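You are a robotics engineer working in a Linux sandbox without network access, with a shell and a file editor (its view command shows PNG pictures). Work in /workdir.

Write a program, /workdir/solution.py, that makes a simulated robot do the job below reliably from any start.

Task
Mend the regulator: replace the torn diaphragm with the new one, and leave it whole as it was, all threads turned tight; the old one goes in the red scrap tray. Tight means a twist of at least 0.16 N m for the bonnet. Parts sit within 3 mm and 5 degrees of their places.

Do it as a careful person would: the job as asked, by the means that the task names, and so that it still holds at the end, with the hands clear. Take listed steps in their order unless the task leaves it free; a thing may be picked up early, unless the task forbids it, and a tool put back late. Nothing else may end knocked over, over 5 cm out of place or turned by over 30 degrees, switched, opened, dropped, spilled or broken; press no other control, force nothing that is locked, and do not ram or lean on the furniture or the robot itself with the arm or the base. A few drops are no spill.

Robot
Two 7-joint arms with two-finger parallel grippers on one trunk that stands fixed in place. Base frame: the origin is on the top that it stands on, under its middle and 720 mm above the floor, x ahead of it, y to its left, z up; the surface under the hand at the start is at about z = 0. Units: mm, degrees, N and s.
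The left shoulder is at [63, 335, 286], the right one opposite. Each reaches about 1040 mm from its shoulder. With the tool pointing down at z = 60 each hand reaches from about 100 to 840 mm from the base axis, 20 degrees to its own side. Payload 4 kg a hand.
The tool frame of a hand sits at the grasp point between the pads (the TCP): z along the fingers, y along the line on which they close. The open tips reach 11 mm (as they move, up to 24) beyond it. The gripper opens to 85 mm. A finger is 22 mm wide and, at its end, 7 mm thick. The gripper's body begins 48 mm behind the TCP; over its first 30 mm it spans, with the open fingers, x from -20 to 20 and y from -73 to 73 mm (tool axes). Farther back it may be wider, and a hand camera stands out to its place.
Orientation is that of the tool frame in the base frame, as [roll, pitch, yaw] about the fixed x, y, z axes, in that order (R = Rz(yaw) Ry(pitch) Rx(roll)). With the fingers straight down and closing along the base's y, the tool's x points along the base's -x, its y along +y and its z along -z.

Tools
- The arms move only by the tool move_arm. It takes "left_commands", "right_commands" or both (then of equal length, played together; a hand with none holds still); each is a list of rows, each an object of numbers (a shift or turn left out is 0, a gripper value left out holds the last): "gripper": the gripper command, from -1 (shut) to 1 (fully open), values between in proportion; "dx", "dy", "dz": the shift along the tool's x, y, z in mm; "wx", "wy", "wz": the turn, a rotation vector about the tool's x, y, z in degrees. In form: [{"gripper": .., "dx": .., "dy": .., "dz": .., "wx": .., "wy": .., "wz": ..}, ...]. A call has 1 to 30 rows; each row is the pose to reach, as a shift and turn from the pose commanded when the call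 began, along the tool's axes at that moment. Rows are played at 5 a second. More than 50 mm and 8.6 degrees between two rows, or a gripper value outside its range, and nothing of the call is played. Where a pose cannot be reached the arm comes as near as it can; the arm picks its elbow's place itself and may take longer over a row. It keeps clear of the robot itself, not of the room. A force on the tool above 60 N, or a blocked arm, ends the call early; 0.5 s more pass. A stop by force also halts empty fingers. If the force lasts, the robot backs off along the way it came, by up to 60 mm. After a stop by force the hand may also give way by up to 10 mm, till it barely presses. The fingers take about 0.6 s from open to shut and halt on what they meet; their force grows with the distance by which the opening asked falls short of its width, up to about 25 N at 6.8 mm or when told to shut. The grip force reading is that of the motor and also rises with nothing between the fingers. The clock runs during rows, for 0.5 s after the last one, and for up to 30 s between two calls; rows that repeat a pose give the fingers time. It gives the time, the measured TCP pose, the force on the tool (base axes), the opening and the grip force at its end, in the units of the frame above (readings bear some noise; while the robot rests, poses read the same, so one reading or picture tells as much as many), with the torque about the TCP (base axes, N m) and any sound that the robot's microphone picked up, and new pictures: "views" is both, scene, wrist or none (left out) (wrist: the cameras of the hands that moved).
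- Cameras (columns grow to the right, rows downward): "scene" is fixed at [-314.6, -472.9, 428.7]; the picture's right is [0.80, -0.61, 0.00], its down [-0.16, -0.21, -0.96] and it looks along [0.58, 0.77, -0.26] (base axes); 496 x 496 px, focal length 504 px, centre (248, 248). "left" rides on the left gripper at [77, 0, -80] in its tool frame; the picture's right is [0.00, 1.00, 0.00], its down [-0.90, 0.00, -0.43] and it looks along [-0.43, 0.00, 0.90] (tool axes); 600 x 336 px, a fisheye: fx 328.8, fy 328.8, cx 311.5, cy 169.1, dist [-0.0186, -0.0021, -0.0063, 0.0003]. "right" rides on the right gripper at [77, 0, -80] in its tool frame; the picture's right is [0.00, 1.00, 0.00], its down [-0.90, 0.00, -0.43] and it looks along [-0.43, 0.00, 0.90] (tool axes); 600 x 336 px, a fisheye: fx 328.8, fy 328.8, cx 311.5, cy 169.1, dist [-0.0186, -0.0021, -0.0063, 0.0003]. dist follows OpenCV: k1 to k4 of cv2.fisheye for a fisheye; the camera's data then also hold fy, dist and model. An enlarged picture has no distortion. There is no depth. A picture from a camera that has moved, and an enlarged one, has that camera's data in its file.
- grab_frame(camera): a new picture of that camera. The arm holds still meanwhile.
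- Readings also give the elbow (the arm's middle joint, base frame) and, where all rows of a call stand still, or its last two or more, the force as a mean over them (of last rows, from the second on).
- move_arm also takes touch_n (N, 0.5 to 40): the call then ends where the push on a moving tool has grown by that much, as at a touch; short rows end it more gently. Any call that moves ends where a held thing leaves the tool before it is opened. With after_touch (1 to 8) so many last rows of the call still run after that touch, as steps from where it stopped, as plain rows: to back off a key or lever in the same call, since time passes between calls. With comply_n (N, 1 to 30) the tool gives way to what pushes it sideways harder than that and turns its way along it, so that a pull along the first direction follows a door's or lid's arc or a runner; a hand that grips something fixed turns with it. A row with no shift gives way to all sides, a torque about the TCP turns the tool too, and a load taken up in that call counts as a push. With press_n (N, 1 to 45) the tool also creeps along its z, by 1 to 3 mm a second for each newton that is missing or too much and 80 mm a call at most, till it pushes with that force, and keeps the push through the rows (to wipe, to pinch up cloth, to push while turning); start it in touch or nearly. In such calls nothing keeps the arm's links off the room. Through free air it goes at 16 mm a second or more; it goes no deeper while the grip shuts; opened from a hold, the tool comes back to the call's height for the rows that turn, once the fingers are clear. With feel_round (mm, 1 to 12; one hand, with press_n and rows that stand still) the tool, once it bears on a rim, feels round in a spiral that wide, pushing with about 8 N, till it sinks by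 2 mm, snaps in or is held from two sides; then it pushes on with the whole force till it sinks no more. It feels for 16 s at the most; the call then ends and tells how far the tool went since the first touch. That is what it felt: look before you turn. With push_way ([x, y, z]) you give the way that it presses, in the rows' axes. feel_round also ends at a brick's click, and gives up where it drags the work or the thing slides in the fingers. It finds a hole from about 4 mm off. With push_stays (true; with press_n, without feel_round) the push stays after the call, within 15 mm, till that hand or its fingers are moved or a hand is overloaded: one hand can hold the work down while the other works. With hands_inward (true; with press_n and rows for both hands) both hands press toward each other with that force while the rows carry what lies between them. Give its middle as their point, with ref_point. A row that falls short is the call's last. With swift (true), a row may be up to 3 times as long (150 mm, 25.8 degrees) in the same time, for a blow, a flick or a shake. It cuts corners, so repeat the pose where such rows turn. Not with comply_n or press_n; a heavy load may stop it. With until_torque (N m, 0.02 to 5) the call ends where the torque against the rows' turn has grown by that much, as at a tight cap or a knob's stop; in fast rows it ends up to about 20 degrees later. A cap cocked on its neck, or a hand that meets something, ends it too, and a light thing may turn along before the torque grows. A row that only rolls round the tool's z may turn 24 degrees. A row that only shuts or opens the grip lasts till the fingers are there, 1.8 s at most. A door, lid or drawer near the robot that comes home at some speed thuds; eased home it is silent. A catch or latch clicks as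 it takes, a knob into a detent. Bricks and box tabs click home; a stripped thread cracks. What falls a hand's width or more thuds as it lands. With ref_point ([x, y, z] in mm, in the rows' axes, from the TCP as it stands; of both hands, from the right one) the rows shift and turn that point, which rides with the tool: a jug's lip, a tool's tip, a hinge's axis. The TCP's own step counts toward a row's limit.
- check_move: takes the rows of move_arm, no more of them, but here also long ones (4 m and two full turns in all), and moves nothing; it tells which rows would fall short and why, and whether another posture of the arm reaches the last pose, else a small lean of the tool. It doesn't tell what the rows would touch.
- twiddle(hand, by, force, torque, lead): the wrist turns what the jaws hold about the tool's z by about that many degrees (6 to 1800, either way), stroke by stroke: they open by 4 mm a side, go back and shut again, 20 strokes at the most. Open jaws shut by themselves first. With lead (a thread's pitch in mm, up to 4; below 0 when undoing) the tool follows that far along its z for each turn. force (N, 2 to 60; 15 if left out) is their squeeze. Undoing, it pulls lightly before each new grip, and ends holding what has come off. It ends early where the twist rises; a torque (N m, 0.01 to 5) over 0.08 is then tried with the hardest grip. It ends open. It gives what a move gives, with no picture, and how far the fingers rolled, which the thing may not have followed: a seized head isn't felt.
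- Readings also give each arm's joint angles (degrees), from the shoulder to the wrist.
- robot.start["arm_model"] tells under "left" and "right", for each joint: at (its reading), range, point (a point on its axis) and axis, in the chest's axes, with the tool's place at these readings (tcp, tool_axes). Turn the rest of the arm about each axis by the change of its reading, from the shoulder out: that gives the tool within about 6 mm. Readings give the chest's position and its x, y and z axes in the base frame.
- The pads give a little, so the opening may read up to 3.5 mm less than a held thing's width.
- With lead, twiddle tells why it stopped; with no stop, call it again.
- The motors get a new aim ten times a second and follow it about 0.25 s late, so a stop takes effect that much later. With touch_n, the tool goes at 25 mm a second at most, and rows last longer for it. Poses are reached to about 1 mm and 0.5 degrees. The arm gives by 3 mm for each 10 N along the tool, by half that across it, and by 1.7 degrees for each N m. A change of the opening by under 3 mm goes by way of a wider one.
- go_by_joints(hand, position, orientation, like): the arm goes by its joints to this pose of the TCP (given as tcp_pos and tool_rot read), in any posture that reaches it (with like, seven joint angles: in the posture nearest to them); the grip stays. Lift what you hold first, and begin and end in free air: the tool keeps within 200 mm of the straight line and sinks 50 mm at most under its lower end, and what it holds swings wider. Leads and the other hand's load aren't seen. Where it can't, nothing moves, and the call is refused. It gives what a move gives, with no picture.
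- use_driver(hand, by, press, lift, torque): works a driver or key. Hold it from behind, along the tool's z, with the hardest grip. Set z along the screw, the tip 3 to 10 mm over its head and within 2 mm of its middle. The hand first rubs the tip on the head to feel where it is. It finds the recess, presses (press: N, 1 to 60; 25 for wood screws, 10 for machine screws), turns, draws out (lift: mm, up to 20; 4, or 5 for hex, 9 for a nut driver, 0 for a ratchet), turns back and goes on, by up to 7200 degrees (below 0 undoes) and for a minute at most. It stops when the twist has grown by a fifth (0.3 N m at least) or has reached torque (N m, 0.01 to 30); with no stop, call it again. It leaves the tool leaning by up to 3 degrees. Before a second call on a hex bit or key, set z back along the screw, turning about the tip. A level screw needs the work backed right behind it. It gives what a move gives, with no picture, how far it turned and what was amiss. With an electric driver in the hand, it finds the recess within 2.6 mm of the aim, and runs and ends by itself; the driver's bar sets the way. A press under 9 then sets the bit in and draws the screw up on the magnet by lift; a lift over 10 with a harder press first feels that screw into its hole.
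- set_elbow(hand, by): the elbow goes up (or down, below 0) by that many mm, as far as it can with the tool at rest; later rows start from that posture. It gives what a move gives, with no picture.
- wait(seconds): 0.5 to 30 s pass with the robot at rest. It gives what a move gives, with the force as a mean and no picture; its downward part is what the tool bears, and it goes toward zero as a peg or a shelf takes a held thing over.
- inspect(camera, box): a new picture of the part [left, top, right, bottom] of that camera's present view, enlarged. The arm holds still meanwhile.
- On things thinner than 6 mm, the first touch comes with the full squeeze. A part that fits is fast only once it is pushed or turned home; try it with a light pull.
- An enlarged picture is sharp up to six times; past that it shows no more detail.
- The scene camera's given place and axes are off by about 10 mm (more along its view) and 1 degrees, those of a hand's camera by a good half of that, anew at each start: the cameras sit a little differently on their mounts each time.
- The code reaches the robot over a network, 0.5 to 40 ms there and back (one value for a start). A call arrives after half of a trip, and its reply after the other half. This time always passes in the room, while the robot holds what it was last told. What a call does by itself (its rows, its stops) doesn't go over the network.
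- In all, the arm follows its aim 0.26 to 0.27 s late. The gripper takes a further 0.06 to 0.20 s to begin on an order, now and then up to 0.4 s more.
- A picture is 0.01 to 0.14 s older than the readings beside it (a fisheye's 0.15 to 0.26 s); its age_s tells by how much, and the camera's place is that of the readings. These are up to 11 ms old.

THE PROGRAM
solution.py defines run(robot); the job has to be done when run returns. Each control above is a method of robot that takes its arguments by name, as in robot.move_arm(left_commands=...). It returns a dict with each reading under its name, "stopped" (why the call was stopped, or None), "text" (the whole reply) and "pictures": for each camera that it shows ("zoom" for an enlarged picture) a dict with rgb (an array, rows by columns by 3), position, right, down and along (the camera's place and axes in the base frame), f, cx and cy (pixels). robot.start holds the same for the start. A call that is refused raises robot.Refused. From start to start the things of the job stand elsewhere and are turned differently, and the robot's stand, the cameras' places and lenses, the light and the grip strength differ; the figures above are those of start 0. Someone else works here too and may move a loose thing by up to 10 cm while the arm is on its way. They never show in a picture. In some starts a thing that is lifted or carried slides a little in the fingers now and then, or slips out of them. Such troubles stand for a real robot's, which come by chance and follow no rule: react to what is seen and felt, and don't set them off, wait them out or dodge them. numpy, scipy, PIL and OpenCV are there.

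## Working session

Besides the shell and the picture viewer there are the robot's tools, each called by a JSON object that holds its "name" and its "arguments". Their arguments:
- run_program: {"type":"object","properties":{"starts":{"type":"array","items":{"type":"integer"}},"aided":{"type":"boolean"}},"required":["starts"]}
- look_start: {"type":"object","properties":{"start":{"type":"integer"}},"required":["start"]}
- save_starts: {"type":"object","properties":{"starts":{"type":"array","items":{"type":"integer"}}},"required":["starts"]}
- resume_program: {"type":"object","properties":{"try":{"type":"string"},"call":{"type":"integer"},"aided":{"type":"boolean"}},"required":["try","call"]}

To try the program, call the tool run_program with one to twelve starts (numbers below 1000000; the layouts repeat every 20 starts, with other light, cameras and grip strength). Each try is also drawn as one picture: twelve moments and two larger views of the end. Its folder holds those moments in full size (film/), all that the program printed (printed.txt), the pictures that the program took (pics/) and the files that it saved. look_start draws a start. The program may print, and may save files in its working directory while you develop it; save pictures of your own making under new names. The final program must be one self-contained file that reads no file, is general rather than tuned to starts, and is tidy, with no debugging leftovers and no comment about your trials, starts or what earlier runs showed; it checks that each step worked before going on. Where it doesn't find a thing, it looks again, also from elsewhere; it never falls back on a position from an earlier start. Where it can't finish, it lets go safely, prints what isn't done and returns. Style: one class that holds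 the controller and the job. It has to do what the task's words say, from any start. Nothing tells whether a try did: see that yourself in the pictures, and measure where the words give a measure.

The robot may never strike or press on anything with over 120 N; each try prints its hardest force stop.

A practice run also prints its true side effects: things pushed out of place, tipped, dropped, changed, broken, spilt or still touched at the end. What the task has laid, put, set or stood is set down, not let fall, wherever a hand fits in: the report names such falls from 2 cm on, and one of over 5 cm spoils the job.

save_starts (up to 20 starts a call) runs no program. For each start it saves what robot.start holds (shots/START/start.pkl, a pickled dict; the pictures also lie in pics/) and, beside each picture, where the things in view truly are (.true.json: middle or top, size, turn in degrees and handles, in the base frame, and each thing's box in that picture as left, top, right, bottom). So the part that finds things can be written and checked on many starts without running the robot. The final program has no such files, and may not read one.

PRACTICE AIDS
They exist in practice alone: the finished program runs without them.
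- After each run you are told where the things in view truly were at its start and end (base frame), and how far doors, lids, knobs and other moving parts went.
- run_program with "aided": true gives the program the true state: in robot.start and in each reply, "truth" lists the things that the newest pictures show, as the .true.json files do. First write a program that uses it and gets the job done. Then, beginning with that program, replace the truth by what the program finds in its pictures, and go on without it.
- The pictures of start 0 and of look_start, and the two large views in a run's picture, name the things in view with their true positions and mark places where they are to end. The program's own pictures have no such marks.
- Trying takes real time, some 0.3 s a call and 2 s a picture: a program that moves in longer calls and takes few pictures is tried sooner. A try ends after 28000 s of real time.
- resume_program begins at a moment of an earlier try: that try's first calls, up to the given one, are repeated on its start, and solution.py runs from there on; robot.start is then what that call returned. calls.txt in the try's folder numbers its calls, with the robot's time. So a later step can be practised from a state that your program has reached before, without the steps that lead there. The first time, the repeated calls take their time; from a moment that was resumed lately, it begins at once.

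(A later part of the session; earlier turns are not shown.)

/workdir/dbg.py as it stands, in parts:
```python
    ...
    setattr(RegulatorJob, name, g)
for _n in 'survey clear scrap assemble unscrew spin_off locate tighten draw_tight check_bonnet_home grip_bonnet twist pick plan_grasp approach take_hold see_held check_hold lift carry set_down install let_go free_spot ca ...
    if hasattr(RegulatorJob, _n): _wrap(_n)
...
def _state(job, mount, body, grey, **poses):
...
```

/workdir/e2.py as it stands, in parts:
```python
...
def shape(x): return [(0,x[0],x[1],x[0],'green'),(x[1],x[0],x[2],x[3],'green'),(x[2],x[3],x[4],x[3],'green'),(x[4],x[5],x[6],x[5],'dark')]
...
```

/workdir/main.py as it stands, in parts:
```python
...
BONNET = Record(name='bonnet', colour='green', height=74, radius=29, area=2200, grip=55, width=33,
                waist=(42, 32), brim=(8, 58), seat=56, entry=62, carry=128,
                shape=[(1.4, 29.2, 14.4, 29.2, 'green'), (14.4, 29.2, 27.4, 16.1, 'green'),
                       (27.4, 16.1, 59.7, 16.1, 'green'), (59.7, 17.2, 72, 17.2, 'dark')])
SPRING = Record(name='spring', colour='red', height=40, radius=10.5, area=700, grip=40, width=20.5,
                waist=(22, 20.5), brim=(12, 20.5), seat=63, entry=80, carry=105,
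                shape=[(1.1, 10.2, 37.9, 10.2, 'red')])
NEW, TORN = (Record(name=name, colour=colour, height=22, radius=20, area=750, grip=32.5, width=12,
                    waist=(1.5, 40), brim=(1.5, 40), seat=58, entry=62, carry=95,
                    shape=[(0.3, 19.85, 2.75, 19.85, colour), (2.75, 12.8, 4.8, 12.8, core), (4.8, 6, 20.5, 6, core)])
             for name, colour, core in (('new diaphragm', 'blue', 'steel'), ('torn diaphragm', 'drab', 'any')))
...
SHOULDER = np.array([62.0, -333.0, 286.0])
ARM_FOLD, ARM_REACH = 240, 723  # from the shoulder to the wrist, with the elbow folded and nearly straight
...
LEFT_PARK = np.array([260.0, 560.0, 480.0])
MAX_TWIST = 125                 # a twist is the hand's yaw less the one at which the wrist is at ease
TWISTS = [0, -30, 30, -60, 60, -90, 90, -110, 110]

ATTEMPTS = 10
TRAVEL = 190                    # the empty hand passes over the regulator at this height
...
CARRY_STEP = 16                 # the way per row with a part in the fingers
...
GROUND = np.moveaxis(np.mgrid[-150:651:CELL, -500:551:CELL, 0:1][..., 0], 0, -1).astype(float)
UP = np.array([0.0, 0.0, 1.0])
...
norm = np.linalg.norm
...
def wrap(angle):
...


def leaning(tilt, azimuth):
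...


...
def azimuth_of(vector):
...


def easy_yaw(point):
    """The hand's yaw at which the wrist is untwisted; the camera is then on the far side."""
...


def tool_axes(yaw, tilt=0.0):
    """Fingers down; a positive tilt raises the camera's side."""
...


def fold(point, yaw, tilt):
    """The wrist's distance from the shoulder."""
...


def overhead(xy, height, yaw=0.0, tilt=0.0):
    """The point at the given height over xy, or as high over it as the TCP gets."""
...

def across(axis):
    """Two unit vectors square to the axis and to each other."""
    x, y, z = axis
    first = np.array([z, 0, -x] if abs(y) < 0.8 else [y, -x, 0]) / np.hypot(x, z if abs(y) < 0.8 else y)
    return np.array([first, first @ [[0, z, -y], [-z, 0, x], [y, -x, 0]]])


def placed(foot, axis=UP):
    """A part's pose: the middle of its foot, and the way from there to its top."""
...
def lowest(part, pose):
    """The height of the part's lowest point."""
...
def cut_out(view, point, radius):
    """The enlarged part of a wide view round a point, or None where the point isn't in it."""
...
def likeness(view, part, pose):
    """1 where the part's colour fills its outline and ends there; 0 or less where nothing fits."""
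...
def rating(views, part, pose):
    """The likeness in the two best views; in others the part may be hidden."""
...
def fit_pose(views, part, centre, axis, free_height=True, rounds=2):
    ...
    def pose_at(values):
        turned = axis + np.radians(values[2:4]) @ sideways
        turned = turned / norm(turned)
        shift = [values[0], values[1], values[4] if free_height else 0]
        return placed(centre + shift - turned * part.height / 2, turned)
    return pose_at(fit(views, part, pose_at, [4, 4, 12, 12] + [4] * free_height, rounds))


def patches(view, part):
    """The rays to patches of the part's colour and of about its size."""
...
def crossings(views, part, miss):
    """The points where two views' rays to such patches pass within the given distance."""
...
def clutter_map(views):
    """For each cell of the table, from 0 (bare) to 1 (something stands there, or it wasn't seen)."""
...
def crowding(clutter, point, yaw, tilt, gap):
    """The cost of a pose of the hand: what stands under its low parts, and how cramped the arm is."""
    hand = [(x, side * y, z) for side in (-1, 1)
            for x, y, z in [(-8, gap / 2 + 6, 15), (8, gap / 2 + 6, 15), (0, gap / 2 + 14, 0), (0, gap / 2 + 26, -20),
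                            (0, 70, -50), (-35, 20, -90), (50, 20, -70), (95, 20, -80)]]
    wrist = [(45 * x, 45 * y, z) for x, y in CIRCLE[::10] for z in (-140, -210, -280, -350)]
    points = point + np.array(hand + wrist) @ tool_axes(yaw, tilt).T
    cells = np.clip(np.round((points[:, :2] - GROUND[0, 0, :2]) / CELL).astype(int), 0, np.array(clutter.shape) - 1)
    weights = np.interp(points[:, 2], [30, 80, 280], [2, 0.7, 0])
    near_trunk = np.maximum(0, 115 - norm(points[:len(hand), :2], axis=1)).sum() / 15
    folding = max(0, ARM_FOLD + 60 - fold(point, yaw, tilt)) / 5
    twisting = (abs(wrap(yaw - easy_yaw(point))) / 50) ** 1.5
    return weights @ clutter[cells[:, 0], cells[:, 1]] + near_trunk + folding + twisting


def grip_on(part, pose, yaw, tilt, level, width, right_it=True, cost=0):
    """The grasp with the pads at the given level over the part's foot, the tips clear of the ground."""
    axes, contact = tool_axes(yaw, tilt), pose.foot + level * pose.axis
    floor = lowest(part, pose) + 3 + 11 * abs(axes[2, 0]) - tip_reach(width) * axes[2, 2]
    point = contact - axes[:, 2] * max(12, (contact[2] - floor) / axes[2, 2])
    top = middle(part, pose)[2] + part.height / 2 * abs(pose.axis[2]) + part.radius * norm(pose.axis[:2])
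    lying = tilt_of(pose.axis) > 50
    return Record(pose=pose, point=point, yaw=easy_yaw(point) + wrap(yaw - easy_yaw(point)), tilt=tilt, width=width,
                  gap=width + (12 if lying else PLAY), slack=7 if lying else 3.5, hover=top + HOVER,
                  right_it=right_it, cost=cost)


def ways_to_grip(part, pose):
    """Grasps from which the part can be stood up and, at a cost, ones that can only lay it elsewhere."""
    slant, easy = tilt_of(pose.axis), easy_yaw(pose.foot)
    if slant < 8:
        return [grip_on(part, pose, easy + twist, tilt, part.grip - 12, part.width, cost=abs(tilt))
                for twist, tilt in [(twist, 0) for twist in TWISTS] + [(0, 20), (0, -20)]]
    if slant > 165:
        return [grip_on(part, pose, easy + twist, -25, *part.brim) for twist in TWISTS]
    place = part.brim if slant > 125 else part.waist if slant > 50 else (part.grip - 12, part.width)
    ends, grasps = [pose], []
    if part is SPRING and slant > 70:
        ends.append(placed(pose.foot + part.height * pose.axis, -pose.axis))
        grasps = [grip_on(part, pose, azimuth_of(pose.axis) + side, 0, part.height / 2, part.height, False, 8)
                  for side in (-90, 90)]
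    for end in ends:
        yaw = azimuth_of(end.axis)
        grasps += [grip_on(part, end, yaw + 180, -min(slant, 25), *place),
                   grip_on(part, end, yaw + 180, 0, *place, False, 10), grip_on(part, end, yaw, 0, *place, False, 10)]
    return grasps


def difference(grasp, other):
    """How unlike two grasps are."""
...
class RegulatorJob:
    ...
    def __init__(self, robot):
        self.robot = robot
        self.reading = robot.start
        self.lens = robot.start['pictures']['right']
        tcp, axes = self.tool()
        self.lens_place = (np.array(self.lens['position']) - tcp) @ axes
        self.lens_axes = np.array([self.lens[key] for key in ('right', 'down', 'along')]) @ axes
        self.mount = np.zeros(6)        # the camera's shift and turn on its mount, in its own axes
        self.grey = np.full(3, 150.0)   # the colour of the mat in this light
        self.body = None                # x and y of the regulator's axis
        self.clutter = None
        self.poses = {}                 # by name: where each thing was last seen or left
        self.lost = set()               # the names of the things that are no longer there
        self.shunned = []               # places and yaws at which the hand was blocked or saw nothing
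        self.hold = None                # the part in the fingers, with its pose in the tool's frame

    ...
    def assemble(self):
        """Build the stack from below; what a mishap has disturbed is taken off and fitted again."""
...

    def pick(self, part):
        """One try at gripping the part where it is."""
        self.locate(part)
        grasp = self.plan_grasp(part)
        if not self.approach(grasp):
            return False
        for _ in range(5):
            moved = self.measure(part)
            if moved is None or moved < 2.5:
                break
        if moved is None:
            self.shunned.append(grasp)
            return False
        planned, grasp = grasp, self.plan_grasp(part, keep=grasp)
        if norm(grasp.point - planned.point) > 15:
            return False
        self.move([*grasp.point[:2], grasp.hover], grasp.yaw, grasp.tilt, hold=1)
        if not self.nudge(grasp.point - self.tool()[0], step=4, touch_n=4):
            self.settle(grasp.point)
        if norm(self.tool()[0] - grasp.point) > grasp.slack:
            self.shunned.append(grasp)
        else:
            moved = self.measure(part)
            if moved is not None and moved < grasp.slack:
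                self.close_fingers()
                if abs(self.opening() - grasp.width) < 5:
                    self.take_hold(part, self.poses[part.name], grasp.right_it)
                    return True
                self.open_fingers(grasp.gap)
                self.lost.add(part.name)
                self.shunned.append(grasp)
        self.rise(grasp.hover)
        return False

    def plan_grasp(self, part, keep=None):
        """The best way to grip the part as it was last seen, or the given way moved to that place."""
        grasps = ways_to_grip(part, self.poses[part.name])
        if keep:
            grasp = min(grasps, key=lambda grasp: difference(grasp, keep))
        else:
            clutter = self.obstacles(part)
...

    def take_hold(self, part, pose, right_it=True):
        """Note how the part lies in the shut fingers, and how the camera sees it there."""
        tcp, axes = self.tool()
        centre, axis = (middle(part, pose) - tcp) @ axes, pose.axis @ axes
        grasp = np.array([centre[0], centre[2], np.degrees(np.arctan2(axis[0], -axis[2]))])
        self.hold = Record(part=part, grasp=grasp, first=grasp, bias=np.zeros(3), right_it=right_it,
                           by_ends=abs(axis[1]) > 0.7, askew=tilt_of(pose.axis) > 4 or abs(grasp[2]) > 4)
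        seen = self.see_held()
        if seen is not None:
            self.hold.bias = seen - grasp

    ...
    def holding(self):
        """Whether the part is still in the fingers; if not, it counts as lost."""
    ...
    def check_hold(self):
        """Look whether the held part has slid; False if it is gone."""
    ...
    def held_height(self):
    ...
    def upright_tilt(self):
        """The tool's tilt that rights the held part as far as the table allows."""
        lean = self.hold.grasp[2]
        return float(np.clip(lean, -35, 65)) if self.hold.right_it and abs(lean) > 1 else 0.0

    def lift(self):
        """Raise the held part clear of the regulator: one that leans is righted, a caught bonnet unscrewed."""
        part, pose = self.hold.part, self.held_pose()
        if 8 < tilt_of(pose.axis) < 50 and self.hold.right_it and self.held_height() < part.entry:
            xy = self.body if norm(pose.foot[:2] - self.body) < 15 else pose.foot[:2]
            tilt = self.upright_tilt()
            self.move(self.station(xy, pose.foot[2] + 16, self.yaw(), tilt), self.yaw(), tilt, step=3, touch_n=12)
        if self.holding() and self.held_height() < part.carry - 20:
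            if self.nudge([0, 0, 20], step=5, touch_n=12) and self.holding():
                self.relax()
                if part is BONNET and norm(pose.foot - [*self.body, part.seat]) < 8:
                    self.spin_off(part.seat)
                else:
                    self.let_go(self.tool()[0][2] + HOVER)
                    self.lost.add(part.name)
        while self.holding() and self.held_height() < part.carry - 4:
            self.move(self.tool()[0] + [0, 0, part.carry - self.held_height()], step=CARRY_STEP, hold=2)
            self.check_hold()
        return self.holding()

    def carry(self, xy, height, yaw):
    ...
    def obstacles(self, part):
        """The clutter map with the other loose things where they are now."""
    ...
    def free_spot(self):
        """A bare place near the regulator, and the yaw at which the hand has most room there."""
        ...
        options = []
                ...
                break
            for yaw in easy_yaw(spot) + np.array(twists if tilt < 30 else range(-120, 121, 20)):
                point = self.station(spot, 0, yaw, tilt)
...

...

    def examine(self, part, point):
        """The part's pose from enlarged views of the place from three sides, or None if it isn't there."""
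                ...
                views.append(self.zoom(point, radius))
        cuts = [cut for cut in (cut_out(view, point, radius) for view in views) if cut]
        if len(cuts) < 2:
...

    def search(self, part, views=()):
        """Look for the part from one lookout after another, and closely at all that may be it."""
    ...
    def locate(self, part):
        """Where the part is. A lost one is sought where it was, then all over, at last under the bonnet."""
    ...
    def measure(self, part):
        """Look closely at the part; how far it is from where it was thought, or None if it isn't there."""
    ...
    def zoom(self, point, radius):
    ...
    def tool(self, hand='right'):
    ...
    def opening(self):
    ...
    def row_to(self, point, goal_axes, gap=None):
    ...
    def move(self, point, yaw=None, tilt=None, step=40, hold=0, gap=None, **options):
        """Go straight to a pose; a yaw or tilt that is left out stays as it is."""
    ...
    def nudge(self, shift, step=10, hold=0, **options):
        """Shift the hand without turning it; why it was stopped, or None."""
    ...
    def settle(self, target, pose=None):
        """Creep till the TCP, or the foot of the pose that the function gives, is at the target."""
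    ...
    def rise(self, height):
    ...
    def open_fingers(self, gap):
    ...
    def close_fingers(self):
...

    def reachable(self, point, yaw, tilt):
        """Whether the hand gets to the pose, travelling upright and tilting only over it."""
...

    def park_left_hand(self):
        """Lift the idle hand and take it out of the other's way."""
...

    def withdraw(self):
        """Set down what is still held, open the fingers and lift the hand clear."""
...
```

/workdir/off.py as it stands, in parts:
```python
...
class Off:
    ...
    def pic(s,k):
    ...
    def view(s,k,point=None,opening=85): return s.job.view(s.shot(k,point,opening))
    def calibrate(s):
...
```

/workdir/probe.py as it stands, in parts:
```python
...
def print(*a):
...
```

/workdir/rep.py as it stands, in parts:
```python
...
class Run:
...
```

```bash
cd /workdir && python - <<'E'
s=open('main.py').read()
def rep(old,new):
    global s
    assert s.count(old)==1,(s.count(old),old)
    s=s.replace(old,new)

rep('''MAX_TWIST = 125                 # a twist is the hand's yaw less the one at which the wrist is at ease
TWISTS = [0, -30, 30, -60, 60, -90, 90, -110, 110]
''','''# A twist is the hand's yaw less the one at which the wrist is at ease.
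EASY_TWIST, MAX_TWIST = 125, 172
TWISTS = [0, -30, 30, -60, 60, -90, 90, -110, 110]
ALL_TWISTS = [*range(-150, 151, 15), -160, 160, -170, 170]
TILTS = [0, -15, 15, -30, 30]
''')

rep('''def across(axis):''','''def way_back(yaw, tilt):
    """The hand's way back along the tool, for each mm of height."""
    ahead = tool_axes(yaw, tilt)[:, 2]
    return ahead / ahead[2]


def drawn_back(point, way, height):
    """The place that is reached from the point along the way, at the given height or as high as the TCP gets."""
    return overhead(point + way * (height - point[2]), height)


def across(axis):''')

rep('''        shift = [values[0], values[1], values[4] if free_height else 0]
        return placed(centre + shift - turned * part.height / 2, turned)
''','''        shift = [values[0], values[1], values[4] if free_height else 0]
        pose = placed(centre + shift - turned * part.height / 2, turned)
        if free_height:
            pose.foot[2] -= min(0, lowest(part, pose))
        return pose
''')

rep('''    twisting = (abs(wrap(yaw - easy_yaw(point))) / 50) ** 1.5
''','''    twist = abs(wrap(yaw - easy_yaw(point)))
    twisting = (twist / 50) ** 1.5 + 12 * (twist > EASY_TWIST)
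''')

rep('''                  right_it=right_it, cost=cost)
''','''                  way=way_back(yaw, tilt), right_it=right_it, cost=cost)
''')

rep('''        return [grip_on(part, pose, easy + twist, tilt, part.grip - 12, part.width, cost=abs(tilt))
                for twist, tilt in [(twist, 0) for twist in TWISTS] + [(0, 20), (0, -20)]]
    if slant > 165:
        return [grip_on(part, pose, easy + twist, -25, *part.brim) for twist in TWISTS]
''','''        return [grip_on(part, pose, easy + twist, tilt, part.grip - 12 + abs(tilt) / 8, part.width, cost=2 * abs(tilt))
                for twist in ALL_TWISTS for tilt in TILTS]
    if slant > 165:
        return [grip_on(part, pose, easy + twist, -25, *part.brim) for twist in ALL_TWISTS]
''')
rep('''        grasps = [grip_on(part, pose, azimuth_of(pose.axis) + side, 0, part.height / 2, part.height, False, 8)
                  for side in (-90, 90)]
    for end in ends:
        yaw = azimuth_of(end.axis)
        grasps += [grip_on(part, end, yaw + 180, -min(slant, 25), *place),
                   grip_on(part, end, yaw + 180, 0, *place, False, 10), grip_on(part, end, yaw, 0, *place, False, 10)]
    return grasps
''','''        grasps = [grip_on(part, pose, azimuth_of(pose.axis) + side, tilt, part.height / 2, part.height, False,
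                          8 + abs(tilt)) for side in (-90, 90) for tilt in TILTS]
    for end in ends:
        grasps.append(grip_on(part, end, azimuth_of(end.axis) + 180, -min(slant, 25), *place))
    return grasps + [grip_on(part, pose, azimuth_of(pose.axis) + side, tilt, *place, False, 10 + abs(tilt))
                     for side in (0, 180) for tilt in TILTS]
''')

a=s.index('    def pick(self, part):'); b=s.index('    def take_hold(')
s=s[:a]+'''    def pick(self, part):
        """One try at gripping the part where it is."""
        self.locate(part)
        grasp = self.plan_grasp(part)
        if self.approach(grasp) and self.grip(part, grasp):
            return True
        self.retreat(grasp.hover)
        return False

    def plan_grasp(self, part, keep=None):
        """The best way to grip the part as it was last seen, or the given way moved to that place."""
        grasps = ways_to_grip(part, self.poses[part.name])
        if keep:
            grasp = min(grasps, key=lambda grasp: difference(grasp, keep))
        else:
            clutter = self.obstacles(part)
            grasps.sort(key=lambda grasp: crowding(clutter, grasp.point, grasp.yaw, grasp.tilt, grasp.gap) + grasp.cost
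                        + 20 * sum(difference(grasp, failed) < 20 for failed in self.shunned))
            grasp = next((grasp for grasp in grasps
                          if self.reachable(grasp.point, grasp.yaw, grasp.tilt, grasp.way, grasp.gap)), None)
        if grasp is None:
            raise RuntimeError(f'the {part.name} is out of reach')
        self.poses[part.name] = grasp.pose
        return grasp

    def approach(self, grasp):
        """Bring the open hand over the part; False if something is in the way."""
        over = drawn_back(grasp.point, grasp.way, max(TRAVEL, grasp.hover))
        if norm(self.tool()[0][:2] - over[:2]) > 12 or abs(self.yaw() - grasp.yaw) > 15:
            self.rise(over[2])
            self.move(overhead(over, np.clip(self.tool()[0][2], over[2], 310)), grasp.yaw, gap=grasp.gap)
        over[2] = np.clip(self.tool()[0][2], grasp.hover, over[2])
        self.move(over, grasp.yaw, gap=grasp.gap, hold=2)
        near = drawn_back(grasp.point, grasp.way, grasp.hover)
        if self.tool()[0][2] > near[2] + 3 or grasp.tilt:
            self.move(near, grasp.yaw, grasp.tilt, step=10, hold=2, touch_n=4)
        if norm(self.tool()[0] - near) > 8 or abs(self.yaw() - grasp.yaw) + abs(self.tilt() - grasp.tilt) > 6:
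            self.shunned.append(grasp)
            return False
        return True

    def grip(self, part, planned):
        """From over the part: see that it lies still, put the fingers round it, look again and shut them."""
        for _ in range(5):
            moved = self.measure(part)
            if moved is None or moved < 2.5:
                break
        if moved is None:
            self.shunned.append(planned)
            return False
        grasp = self.plan_grasp(part, keep=planned)
        if norm(grasp.point - planned.point) > 15:
            return False
        self.move(drawn_back(grasp.point, grasp.way, grasp.hover), grasp.yaw, grasp.tilt, hold=1)
        if not self.nudge(grasp.point - self.tool()[0], step=4, touch_n=4):
            self.settle(grasp.point)
        if norm(self.tool()[0] - grasp.point) < grasp.slack:
            moved = self.measure(part)
            if moved is None or moved > grasp.slack:
                return False
            self.close_fingers()
            if abs(self.opening() - grasp.width) < 5:
                self.take_hold(part, self.poses[part.name], grasp.right_it)
                return True
            self.open_fingers(grasp.gap)
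            self.lost.add(part.name)
        self.shunned.append(grasp)
        return False

    def retreat(self, hover):
        """Leave a part by the way the hand came."""
        tcp, yaw, tilt = self.tool()[0], self.yaw(), self.tilt()
        for height, lean in ((hover, tilt), (TRAVEL, 0)):
            if tcp[2] < height - 1:
                self.move(drawn_back(tcp, way_back(yaw, tilt), height), yaw, lean)

'''+s[b:]

rep('''        self.hold = Record(part=part, grasp=grasp, first=grasp, bias=np.zeros(3), right_it=right_it,
''','''        self.hold = Record(part=part, grasp=grasp, first=grasp, bias=np.zeros(3), right_it=right_it, tilt=self.tilt(),
''')
rep('''        """The tool's tilt that rights the held part as far as the table allows."""
        lean = self.hold.grasp[2]
        return float(np.clip(lean, -35, 65)) if self.hold.right_it and abs(lean) > 1 else 0.0
''','''        """The tool's tilt that rights the held part as far as the table allows, or lays it as it lay."""
        lean = self.hold.grasp[2] if self.hold.right_it else self.hold.tilt
        return float(np.clip(lean, -35, 65)) if abs(lean) > 1 else 0.0
''')
rep('''        while self.holding() and self.held_height() < part.carry - 4:
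            self.move(self.tool()[0] + [0, 0, part.carry - self.held_height()], step=CARRY_STEP, hold=2)
            self.check_hold()
        return self.holding()
''','''        for way in [UP] + 3 * [way_back(self.yaw(), self.tilt())]:
            if self.holding() and self.held_height() < part.carry - 4:
                self.move(self.tool()[0] + way * (part.carry - self.held_height()), step=CARRY_STEP, hold=2)
                self.check_hold()
        return self.holding()
''')
rep('''            for yaw in easy_yaw(spot) + np.array(twists if tilt < 30 else range(-120, 121, 20)):''',
    '''            for yaw in easy_yaw(spot) + np.array(twists if tilt < 35 else range(-120, 121, 20)):''')

a=s.index('    def examine(self, part, point):'); b=s.index("        cuts = [cut for cut in (cut_out(view, point, radius) for view in views) if cut]")
s=s[:a]+'''    def views_round(self, point, radius):
        """Enlarged views of a place from up to three sides, from farther off where the arm has no room."""
        views = []
        for twist in (-60, 0, 60, -105, 105, -150, 150):
            yaw = easy_yaw(point) + twist
            for distance in (30, 130):
                outward = point[:2] + distance * tool_axes(yaw)[:2, 0] - SHOULDER[:2]
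                place = overhead(SHOULDER[:2] + outward * min(1, 640 / norm(outward)), 300)
                if len(views) < 3 and self.reachable(place, yaw, 0):
                    self.rise(300)
                    self.move(place, yaw, gap=85, hold=2)
                    views.append(self.zoom(point, radius))
                    break
        return views

    def examine(self, part, point):
        """The part's pose from close views of the place, or None if it isn't there."""
        radius = part.height / 2 + part.radius + 22
        views = self.views_round(point, radius)
'''+s[b:]

rep('''        tcp, axes = self.tool()
        return easy_yaw(tcp) + wrap(azimuth_of(axes[:, 1]) - 90 - easy_yaw(tcp))
''','''        """The hand's yaw, counted in the turn that the last joint is in."""
        tcp, axes = self.tool()
        rough = easy_yaw(tcp) + self.reading['right_joint angles'][-1]
        return rough + wrap(azimuth_of(axes[:, 1]) - 90 - rough)
''')

a=s.index('    def reachable('); b=s.index('    def park_left_hand(')
s=s[:a]+'''    def reachable(self, point, yaw, tilt, way=UP, gap=None):
        """Whether the hand gets to the pose, travelling upright and tilting only on the given way down to it."""
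        tcp, point, axes = self.tool()[0], np.asarray(point, float), tool_axes(yaw, tilt)
        if fold(point, yaw, tilt) < ARM_FOLD or abs(yaw - easy_yaw(point)) > MAX_TWIST:
            return False
        above = drawn_back(point, way, max(point[2], TRAVEL))
        halfway = (overhead(tcp, max(tcp[2], TRAVEL)) + above) / 2
        near = overhead(point + 80 * way, point[2] + 80, yaw, tilt) if tilt else point
        path = [(halfway, tool_axes((self.yaw() + yaw) / 2)), (above, tool_axes(yaw)), (near, axes), (point, axes)]
        rows = [self.row_to(*pose, gap) for pose in path]
        return 'every row is in reach' in self.robot.check_move(right_commands=rows)['text']

'''+s[b:]
open('main.py','w').write(s)
E
awk 'length>120{print FILENAME": "FNR}' main.py; python -m py_compile main.py; sed -i 's/ pick plan_grasp approach / pick plan_grasp approach grip retreat /' dbg.py
cat > mkstate.py <<'E'
"""python mkstate.py RUN key=x,y,z ... -> a script head that restores the job's state"""
import sys,base64,zlib
from off import *
o=Off(sys.argv[1]); import io,contextlib
with contextlib.redirect_stdout(io.StringIO()): o.calibrate()
j=o.job; z=[k for k in o.keys if 'zoom' in o.files[k]][0]
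c=clutter_map([o.view(k) for k in o.keys if k<z])
b=base64.b64encode(zlib.compress((c*100).astype(np.uint8).tobytes())).decode()
P={a.split('=')[0]:[float(x) for x in a.split('=')[1].split(',')] for a in sys.argv[2:]}
print(f'''
def _restore(job):
    import base64, zlib
    _state(job, {j.mount.tolist()}, {j.body.tolist()}, {j.grey.tolist()}, **{P})
    job.clutter = np.frombuffer(zlib.decompress(base64.b64decode('{b}')), np.uint8).reshape(GROUND.shape[:2]) / 100
''')
E
python mkstate.py 026_start104 b=131,131,0 s=276,44,0 n=87,-29,0 t=272,331,4 y=270,330,0 > st104.py
python mkstate.py 026_start102 b=290,156,0 s=120,110,60 n=208,169,0 t=215,55,58 y=380,30,0 > st102.py
cat > r104.py <<'E'
def _SCRIPT(job, spy):
    _restore(job); job.lost.add(NEW.name)
    job.assemble(); print('assembled'); job.withdraw()
E
cat main.py dbg.py st104.py r104.py > solution.py; cut -c1-200 st104.py
```

```text
def _restore(job):
    import base64, zlib
    _state(job, [5.811951288353982, -8.354974009355187, 4.607641497667097, -0.6086281061511543, -0.5181772795410537, 0.5060860661114447], [245.90190591860608, 164.60811473634897], [114.0, 117.0, 117.5
    job.clutter = np.frombuffer(zlib.decompress(base64.b64decode('eJzdXQdf6r7XL0tkOJACFmWUAq0IqFHAgatgHXVLXVdRse//NTxJd0urIPi7z/8eP0LpSPPtmTlJGlEchAjHI7dY/75d+P8MJNJ3Hki/Hwa6nS3di5hMTDfR+XkxA9C7w/6WBZ
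```

{"name": "resume_program", "arguments": {"try": "026_start104", "call": 227, "aided": true}}

```text
start 104: the program ran to its end; ended at 806 s after 355 calls; force stops 0; side effects: rg skin is still touched; picture: runs/030_start104/film.png
truly, at the start (base frame, mm): diaphragm middle [87.0, -29.0, 11.0], turned 158.0 degrees; bonnet middle [245.0, 165.0, 88.0], turned -90.0 degrees; red scrap tray top [270.0, 330.0, 4.0], turned -90.0 degrees; dust cap middle [545.0, 700.0, 355.0], turned 0.0 degrees; regulator leaflet middle [538.0, 181.0, 133.0], turned -90.0 degrees; gas meter middle [610.0, 685.0, 220.0], turned 0.0 degrees; dust cap middle [675.0, 700.0, 355.0], turned 0.0 degrees; pulse sensor middle [180.0, -130.0, 28.0], turned -90.0 degrees; scrap tray middle [270.0, 330.0, 12.0], turned -90.0 degrees; turbine meter leaflet middle [534.0, -350.0, 133.0], turned -90.0 degrees
truly, at the end (base frame, mm): range spring middle [277.0, 44.0, 20.0], turned -69.0 degrees; bonnet middle [131.0, 131.0, 37.0], turned 44.0 degrees; torn diaphragm middle [272.0, 331.0, 15.0], turned -57.0 degrees; red scrap tray top [270.0, 330.0, 4.0], turned -90.0 degrees; flow straightener middle [280.0, -460.0, 29.0], turned -90.0 degrees; rotor middle [185.0, -360.0, 7.0], turned -70.0 degrees; outlet diffuser middle [185.0, -460.0, 16.0], turned -90.0 degrees; turbine meter leaflet middle [534.0, -350.0, 133.0], turned -90.0 degrees; pulse sensor middle [180.0, -130.0, 28.0], turned -90.0 degrees; dust cap middle [545.0, 700.0, 355.0], turned 0.0 degrees
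Traceback (most recent call last):
  File "solution.py", line 1350, in run
    try: _SCRIPT(job, spy) if '_SCRIPT' in globals() else job.run()
         ~~~~~~~^^^^^^^^^^
  File "solution.py", line 1372, in _SCRIPT
    job.assemble(); print('assembled'); job.withdraw()
    ~~~~~~~~~~~~^^
  File "solution.py", line 1324, in g
    try: r = f(self, *a, **k)
             ~^^^^^^^^^^^^^^^
  File "solution.py", line 498, in assemble
    self.clear(stack[level])
    ~~~~~~~~~~^^^^^^^^^^^^^^
  File "solution.py", line 1324, in g
    try: r = f(self, *a, **k)
             ~^^^^^^^^^^^^^^^
  File "solution.py", line 471, in clear
    raise RuntimeError(f'the {part.name} could not be set aside')
RuntimeError: the new diaphragm could not be set aside

calls 353 pics 83 clock 805.7
```

```bash
cd /workdir && python show.py 030_start104 | cut -c1-220 | head -120
```

```text
===== 030_start104
> assemble
  > pick new diaphragm
    > locate new diaphragm
      < examine None
      > search new diaphragm
        < candidates [<[ 10.2 -78.2  -1.4] tilt 0 s0.87>]
          #24 check "right hand would fall short: row 1, 2, 3, 4 (row 1: the arm would meet the robot's body; short by 9.0 mm and 17.0 degrees; no clear posture reaches the last pose from here; it does with the tool turn
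          #25 check "right hand would fall short: row 1, 2, 3, 4 (row 1: the arm would meet the robot's body; short by 51.0 mm and 25.0 degrees; no clear posture reaches the last pose from here; it does with the tool tur
        < examine <[ 11.3 -79.1   0. ] tilt 0> pose <[ 11.3 -79.1   0. ] tilt 0> TRUE mid [10.0, -79.0, 11.0] tilt 0 err [ 1.3 -0.1  0. ]
      < search <[ 11.3 -79.1   0. ] tilt 0> pose <[ 11.3 -79.1   0. ] tilt 0> TRUE mid [10.0, -79.0, 11.0] tilt 0 err [ 1.3 -0.1  0. ]
    < locate <[ 11.3 -79.1   0. ] tilt 0>
      #29 check "right hand would fall short: row 2, 3, 4 (row 2: the arm would meet the robot's body; short by 2.0 mm and 6.0 degrees; no clear posture reaches the last pose from here)"
      #30 check "right hand would fall short: row 3, 4 (row 3: the arm would meet the robot's body; short by 29.0 mm and 0.0 degrees; no clear posture reaches the last pose from here)"
      #31 check "right hand would fall short: row 3, 4 (row 3: the arm would meet the robot's body; short by 41.0 mm and 0.0 degrees; no clear posture reaches the last pose from here; it does with the tool turned by ["
      #32 check "right hand would fall short: row 2, 3, 4 (row 2: the arm would meet the robot's body; short by 16.0 mm and 19.0 degrees; no clear posture reaches the last pose from here; it does with the tool turned "
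      #33 check "right hand would fall short: row 3, 4 (row 3: the arm would meet the robot's body; short by 35.0 mm and 0.0 degrees; no clear posture reaches the last pose from here)"
      #34 check "right hand would fall short: row 2, 3, 4 (row 2: the arm would meet the robot's body; short by 5.0 mm and 21.0 degrees; no clear posture reaches the last pose from here)"
      #35 check "right hand would fall short: row 2, 3, 4 (row 2: the arm would meet the robot's body; short by 13.0 mm and 5.0 degrees; no clear posture reaches the last pose from here)"
      #36 check "right hand would fall short: row 2, 3, 4 (row 2: the arm would meet the robot's body; short by 8.0 mm and 36.0 degrees; no clear posture reaches the last pose from here)"
      #37 check "right hand would fall short: row 3, 4 (row 3: the arm would meet the robot's body; short by 84.0 mm and 0.0 degrees; no clear posture reaches the last pose from here)"
      #38 check "right hand would fall short: row 2, 3, 4 (row 2: the arm would meet the robot's body; short by 36.0 mm and 56.0 degrees; no clear posture reaches the last pose from here)"
      #39 check "right hand would fall short: row 2, 3, 4 (row 2: the arm would meet the robot's body; short by 15.0 mm and 4.0 degrees; no clear posture reaches the last pose from here)"
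      #40 check "right hand would fall short: row 2, 3, 4 (row 2: the arm would meet the robot's body; short by 24.0 mm and 31.0 degrees; no clear posture reaches the last pose from here)"
      #41 check "right hand would fall short: row 3, 4 (row 3: the arm would meet the robot's body; short by 104.0 mm and 0.0 degrees; no clear posture reaches the last pose from here; it does with the tool turned by "
      #42 check "right hand would fall short: row 3, 4 (row 3: the arm would meet the robot's body; short by 156.0 mm and 0.0 degrees; no clear posture reaches the last pose from here)"
      #43 check "right hand would fall short: row 2, 3, 4 (row 2: the arm would meet the robot's body; short by 30.0 mm and 44.0 degrees; no clear posture reaches the last pose from here)"
      #44 check "right hand would fall short: row 3, 4 (row 3: the arm would meet the robot's body; short by 134.0 mm and 0.0 degrees; no clear posture reaches the last pose from here; it does with the tool turned by "
      #45 check "right hand would fall short: row 2, 3, 4 (row 2: the arm would meet the robot's body; short by 7.0 mm and 7.0 degrees; no clear posture reaches the last pose from here; it does with the tool turned by"
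    < plan_grasp <grasp [ 11.3 -79.1  32.5] twist 150 w12 tilt 0 True>
    > grip new diaphragm <grasp [ 11.3 -79.1  32.5] twist 150 w12 tilt 0 True>
      < plan_grasp <grasp [ 11.1 -78.5  32.5] twist 150 w12 tilt 0 True>
      < take_hold None pose <[ 10.9 -78.3  -0. ] tilt 0> TRUE mid [10.0, -80.0, 11.0] tilt 0 err [ 0.9  1.8 -0. ] grasp [-0.  22.2  0.1] askew False
    < grip True
  < pick True
  > install
      < check_hold True pose <[ 10.9 -78.4  95.5] tilt 0> TRUE mid [10.0, -80.0, 107.0] tilt 0 err [ 0.8  1.6 -0.5] grasp [-0.  22.2  0.1] askew False
      < check_hold True pose <[ 26.1 -62.4  69.7] tilt 0> TRUE mid [26.0, -64.0, 81.0] tilt 0 err [ 0.1  1.6 -0.3] grasp [-0.  22.2  0.1] askew False
      < measure None pose <[245.9 164.6  58. ] tilt 0> TRUE mid [31.0, -59.0, 22.0] tilt 70 err [214.9 223.6  47. ] LK new 0.00
    < seated False pose <[245.9 164.6  58. ] tilt 0> TRUE mid [31.0, -59.0, 22.0] tilt 70 err [214.9 223.6  47. ]
  < install False
  > clear new diaphragm
    > locate new diaphragm
      < examine None
      > search new diaphragm
        < candidates []
        < candidates [<[ 192.9 -366.3    3.4] tilt 0 s0.26>]
          #120 check "right hand would fall short: row 2, 3, 4 (row 2: the arm would meet the robot's body; short by 11.0 mm and 13.0 degrees; another posture of the arm reaches the last pose)"
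          #121 check "right hand would fall short: row 2, 3, 4 (row 2: the arm would meet the robot's body; short by 50.0 mm and 47.0 degrees; another posture of the arm reaches the last pose)"
        < examine <[ 186.1 -359.6   19.6] tilt 141> pose <[ 186.1 -359.6   19.6] tilt 141> TRUE mid [31.0, -59.0, 22.0] tilt 69 err [ 160.1 -305.5  -10.9]
      < search <[ 186.1 -359.6   19.6] tilt 141> pose <[ 186.1 -359.6   19.6] tilt 141> TRUE mid [31.0, -59.0, 22.0] tilt 69 err [ 160.1 -305.5  -10.9]
    < locate <[ 186.1 -359.6   19.6] tilt 141>
    > pick new diaphragm
      > locate new diaphragm
      < locate <[ 186.1 -359.6   19.6] tilt 141>
      < plan_grasp <grasp [ 190.4 -363.8   29.4] twist -31 w40 tilt -25 True>
      > grip new diaphragm <grasp [ 190.4 -363.8   29.4] twist -31 w40 tilt -25 True>
        < measure None pose <[ 186.1 -359.6   19.6] tilt 141> TRUE mid [31.0, -59.0, 22.0] tilt 69 err [ 160.1 -305.5  -10.9] LK new 0.55
      < grip False
      > retreat 74.35
      < retreat None
    < pick False
    > locate new diaphragm
      < examine <[ 186.9 -360.4   20.2] tilt 145> pose <[ 186.9 -360.4   20.2] tilt 145> TRUE mid [31.0, -59.0, 22.0] tilt 69 err [ 162.  -303.2  -10.8]
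    < locate <[ 186.9 -360.4   20.2] tilt 145>
    > pick new diaphragm
      > locate new diaphragm
      < locate <[ 186.9 -360.4   20.2] tilt 145>
      < plan_grasp <grasp [ 192.6 -362.    29.8] twist -4 w40 tilt -25 True>
      > grip new diaphragm <grasp [ 192.6 -362.    29.8] twist -4 w40 tilt -25 True>
        < measure 10.96 pose <[ 200.4 -366.5   21.9] tilt 167> TRUE mid [31.0, -59.0, 22.0] tilt 69 err [ 171.  -309.4  -10.8] LK new 0.56
        < measure 0.26 pose <[ 200.5 -366.6   21.9] tilt 167> TRUE mid [31.0, -59.0, 22.0] tilt 69 err [ 171.1 -309.6  -10.8] LK new 0.56
        < plan_grasp <grasp [ 205.6 -368.1   31.3] twist 0 w40 tilt -25 True>
        < measure None pose <[ 200.5 -366.6   21.9] tilt 167> TRUE mid [31.0, -59.0, 22.0] tilt 69 err [ 171.1 -309.6  -10.8] LK new 0.49
      < grip False
      > retreat 73.76
      < retreat None
    < pick False
    > locate new diaphragm
      < examine <[ 189.2 -361.7   18.7] tilt 119> pose <[ 189.2 -361.7   18.7] tilt 119> TRUE mid [31.0, -59.0, 22.0] tilt 69 err [ 149.6 -298.4   -8.7]
      > search new diaphragm
        < candidates []
        < candidates [<[ 188.4 -369.6    0.5] tilt 0 s0.25>]
        < examine <[ 187.  -360.5   20.3] tilt 145> pose <[ 187.  -360.5   20.3] tilt 145> TRUE mid [31.0, -59.0, 22.0] tilt 69 err [ 161.7 -304.   -10.8]
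      < search <[ 187.  -360.5   20.3] tilt 145> pose <[ 187.  -360.5   20.3] tilt 145> TRUE mid [31.0, -59.0, 22.0] tilt 69 err [ 161.7 -304.   -10.8]
    < locate <[ 187.  -360.5   20.3] tilt 145>
    > pick new diaphragm
      > locate new diaphragm
      < locate <[ 187.  -360.5   20.3] tilt 145>
      < plan_grasp <grasp [ 192.4 -362.9   29.9] twist -11 w40 tilt -25 True>
      > grip new diaphragm <grasp [ 192.4 -362.9   29.9] twist -11 w40 tilt -25 True>
        < measure 11.49 pose <[ 200.4 -368.5   22. ] tilt 169> TRUE mid [31.0, -59.0, 22.0] tilt 69 err [ 171.  -310.8  -10.8] LK new 0.58
        < measure 0.13 pose <[ 200.6 -368.2   22. ] tilt 168> TRUE mid [31.0, -59.0, 22.0] tilt 69 err [ 171.  -310.9  -10.8] LK new 0.58
        < plan_grasp <grasp [ 205.2 -371.    31.4] twist -14 w40 tilt -25 True>
      < grip False
      > retreat 73.67
      < retreat None
    < pick False
    > locate new diaphragm
    < locate <[ 200.6 -368.2   22. ] tilt 168>
    > pick new diaphragm
      > locate new diaphragm
      < locate <[ 200.6 -368.2   22. ] tilt 168>
      < plan_grasp <grasp [ 205.7 -369.7   31.4] twist 0 w40 tilt -25 True>
      > grip new diaphragm <grasp [ 205.7 -369.7   31.4] twist 0 w40 tilt -25 True>
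        < measure 2.39 pose <[ 203.  -367.9   22.1] tilt 171> TRUE mid [31.0, -59.0, 22.0] tilt 69 err [ 173.3 -310.1  -10.8] LK new 0.58
        < plan_grasp <grasp [ 208.1 -369.3   31.5] twist 0 w40 tilt -25 True>
        < measure None pose <[ 203.  -367.9   22.1] tilt 171> TRUE mid [31.0, -59.0, 22.0] tilt 69 err [ 173.3 -310.1  -10.8] LK new 0.51
      < grip False
      > retreat 68.04
      < retreat None
    < pick False
    > locate new diaphragm
      < examine <[ 187.3 -360.6   20.4] tilt 147> pose <[ 187.3 -360.6   20.4] tilt 147> TRUE mid [31.0, -59.0, 22.0] tilt 69 err [ 161.9 -303.9  -10.8]
    < locate <[ 187.3 -360.6   20.4] tilt 147>
    > pick new diaphragm
      > locate new diaphragm
      < locate <[ 187.3 -360.6   20.4] tilt 147>
      < plan_grasp <grasp [ 192.8 -362.8   30. ] twist -9 w40 tilt -25 True>
      > grip new diaphragm <grasp [ 192.8 -362.8   30. ] twist -9 w40 tilt -25 True>
```

View /workdir/runs/030_start104/film.png

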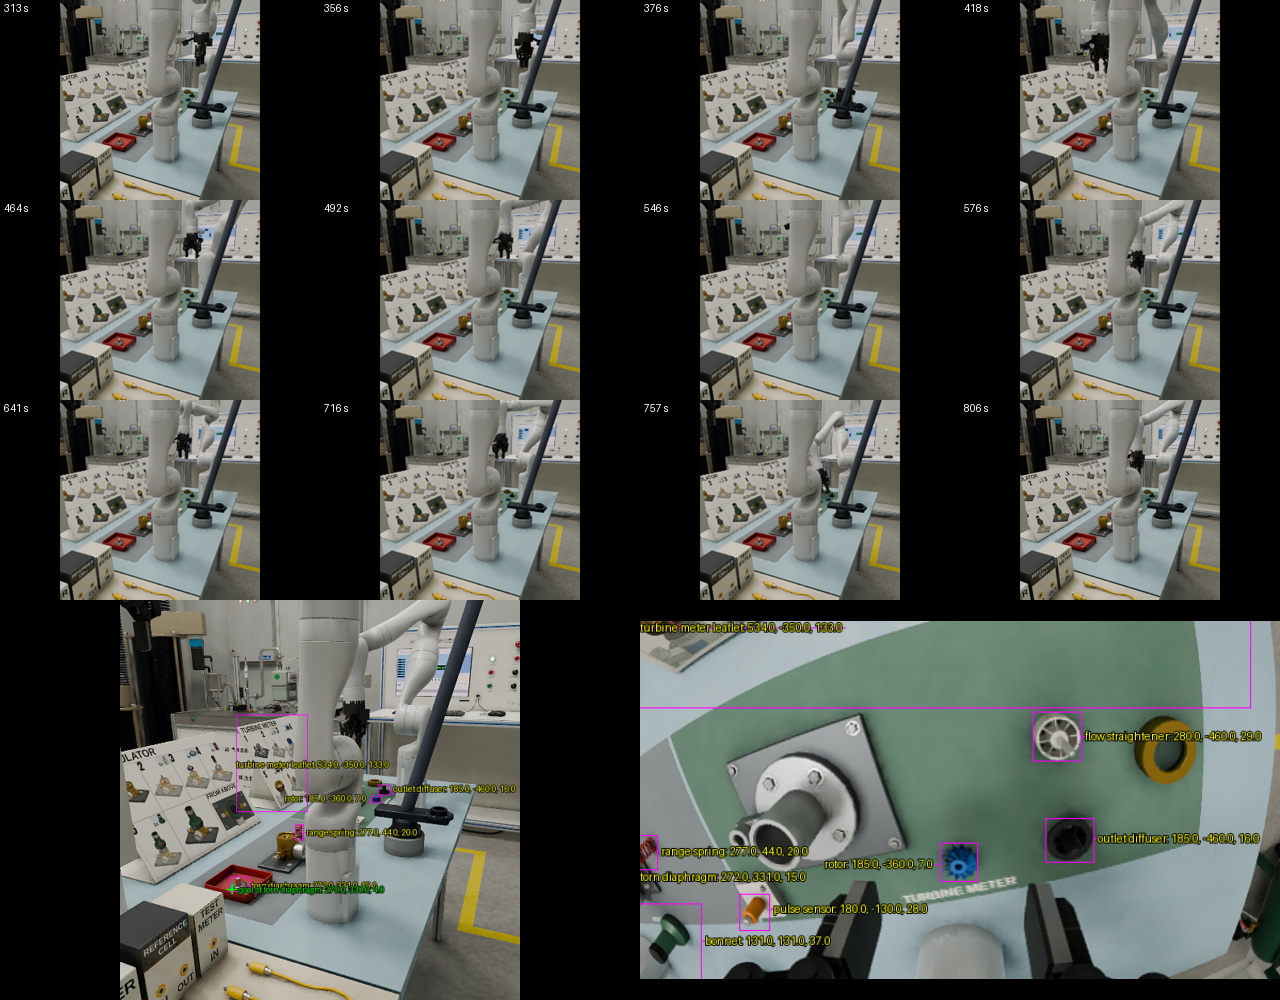

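```bash
cd /workdir && cat > t4.py <<'E'
from rep import *
import sys
PARTS={'spring':SPRING,'bonnet':BONNET,'new':NEW,'torn':TORN}
res=[]
for d in sorted(glob.glob('runs/*/dbg.txt')):
    name=d.split('/')[1]
    if int(name[:3])<17: continue
    try: r=Run(name)
    except Exception as e: continue
    cur=None
    for l in r.log:
        m=re.match(r' *> examine (\w+)[^\[]*\[([^\]]*)\]',l)
        if m: cur=(PARTS[m[1]],np.array([float(x) for x in m[2].split()]),[]); continue
        m=re.search(r'inspect pic(\d+)$',l)
        if m and cur: cur[2].append(int(m[1]))
        m=re.match(r' *< examine <\[([^\]]*)\] tilt (\d+) az (-?\d+)',l)
        if m and cur:
            pose=placed([float(x) for x in m[1].split()],leaning(int(m[2]),int(m[3])))
            e=re.search(r'err \[([^\]]*)\]',l); e=norm([float(x) for x in e[1].split()]) if e else -1
            try: views=[r.view(k,cur[1]) for k in cur[2]]
            except Exception: continue
            res.append((cur[0].name,round(rating(views,cur[0],pose),2),int(m[2]),round(e),name,cur[2][0]))
        if re.match(r' *< examine',l): cur=None
for n in ('spring','bonnet','new diaphragm','torn diaphragm'):
    R=sorted([x[1:] for x in res if x[0]==n]); print(n,len(R),[(float(a),b,c) for a,b,c,*_ in R[:14]])
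    print('    ',[x for x in R if x[0]<0.8])
E
python t4.py; cat > t5.py <<'E'
from off import *
o=Off('026_start104'); o.calibrate(); j=o.job
p=Off('030_start104'); p.job=j
print([(k,p.files[k].split('_')[-1][0]) for k in p.keys][:40])
E
python t5.py
```

```text
spring 28 [(0.87, 86, 2), (0.87, 96, 2), (0.88, 93, 1), (0.89, 75, 1), (0.89, 76, 1), (0.89, 79, 1), (0.89, 90, 1), (0.89, 94, 2), (0.9, 97, 2), (0.91, 85, 2), (0.91, 92, 1), (0.91, 95, 2), (0.92, 0, 1), (0.92, 91, 1)]
     []
bonnet 66 [(0.8, 101, 2), (0.8, 103, 2), (0.82, 102, 1), (0.83, 101, 2), (0.83, 102, 1), (0.85, 102, 1), (0.85, 102, 2), (0.88, 102, 1), (0.89, 102, 1), (0.9, 0, 0), (0.9, 103, 1), (0.91, 0, 1), (0.91, 0, 1), (0.92, 0, 0)]
     []
new diaphragm 69 [(0.75, 0, 1), (0.78, 0, 1), (0.79, 0, 1), (0.8, 0, 1), (0.86, 0, 0), (0.88, 0, 1), (0.88, 0, 1), (0.88, 0, 1), (0.89, 0, 1), (0.89, 0, 1), (0.89, 0, 2), (0.9, 0, 0), (0.9, 0, 0), (0.9, 0, 1)]
     [(np.float64(0.75), 0, 1, '018_start8', 11), (np.float64(0.78), 0, 1, '017_start8', 11), (np.float64(0.79), 0, 1, '020_start28', 11)]
torn diaphragm 10 [(0.88, 0, 1), (0.9, 0, 1), (0.92, 0, 2), (0.93, 0, 1), (0.94, 0, 1), (0.95, 0, 1), (0.95, 0, 1), (0.96, 0, 1), (0.96, 0, 1), (0.96, 0, 2)]
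     []
True [ 5.8 -8.4  4.6 -0.6 -0.5  0.5] [245.9 164.6] [114.  117.  117.5]
[(265, 'z'), (267, 'r'), (270, 'z'), (273, 'z'), (276, 'z'), (279, 'r'), (282, 'r'), (285, 'r'), (288, 'z'), (291, 'z'), (296, 'z'), (320, 'z'), (327, 'z'), (330, 'z'), (333, 'z'), (339, 'z'), (346, 'z'), (369, 'z'), (374, 'z'), (378, 'z'), (381, 'z'), (384, 'r'), (388, 'r'), (390, 'r'), (392, 'r'), (398, 'z'), (401, 'z'), (406, 'z'), (411, 'z'), (417, 'z'), (420, 'z'), (424, 'z'), (429, 'z'), (430, 'z'), (433, 'z'), (440, 'z'), (443, 'z'), (446, 'z'), (449, 'r'), (451, 'r')]
```

```bash
cd /workdir && cat > t6.py <<'E'
from rep import *
import off
o=off.Off('026_start104'); o.calibrate(); j=o.job
p=off.Off('030_start104'); p.job=j
L=open('runs/030_start104/dbg.txt').read().split('\n'); cur=None; keys=p.keys[2:]
for l in L:
    m=re.match(r' *> examine (\w+)[^\[]*\[([^\]]*)\]',l)
    if m: cur=(NEW,np.array([float(x) for x in m[2].split()]),[]); continue
    m=re.search(r'inspect pic(\d+)$',l)
    if m and cur: cur[2].append(int(m[1]))
    m=re.match(r' *< examine <\[([^\]]*)\] tilt (\d+) az (-?\d+)',l)
    if m and cur:
        pose=placed([float(x) for x in m[1].split()],leaning(int(m[2]),int(m[3])))
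        views=[p.view(p.keys[k],cur[1]) for k in cur[2]]
        print([p.keys[k] for k in cur[2]],m[1],m[2],round(rating(views,NEW,pose),2),[round(likeness(v,NEW,pose),2) for v in views],round(lowest(NEW,pose)))
    if re.match(r' *< examine',l): cur=None
z=[k for k in o.keys if 'zoom' in o.files[k]][0]
print(crossings([o.view(k) for k in o.keys if k<z],NEW,16))
E
python t6.py; P=runs/030_start104/pics; python sheet.py 4 330 $P/327_zoom.png $P/339_zoom.png $P/346_zoom.png $P/384_right.png $P/388_right.png $P/390_right.png $P/392_right.png $P/398_zoom.png
```

```text
True [ 5.8 -8.4  4.6 -0.6 -0.5  0.5] [245.9 164.6] [114.  117.  117.5]
[285, 288, 291]  11.3 -79.1   0.  0 0.9 [0.7, 0.89, 0.91] 0
[392, 398, 401]  186.1 -359.6   19.6 141 0.65 [0.45, 0.57, 0.73] 0
[411, 417, 420]  186.9 -360.4   20.2 145 0.6 [0.17, 0.58, 0.62] 0
[433, 440, 443]  189.2 -361.7   18.7 119 0.64 [0.32, 0.58, 0.7] 0
[457, 460, 463]  187.  -360.5   20.3 145 0.59 [0.37, 0.55, 0.64] 0
[483, 489, 492]  187.3 -360.6   20.4 147 0.6 [-0.2, 0.57, 0.63] 0
[506, 512, 515]  187.1 -360.4   20.4 146 0.58 [-0.19, 0.55, 0.61] 0
[534, 540, 543]  187.  -360.5   20.3 145 0.59 [-0.2, 0.58, 0.6] 0
[558, 564, 567]  187.2 -360.3   20.3 145 0.57 [-0.2, 0.54, 0.61] 0
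[581, 587, 590]  187.1 -360.7   20.3 146 0.58 [-0.19, 0.56, 0.61] 0
[608, 614, 617]  187.2 -360.6   20.3 146 0.59 [-0.21, 0.56, 0.62] 0
[array([ 86.6, -30.1,  -2.6]), array([ 187.9, -361.7,    5.2])]
```

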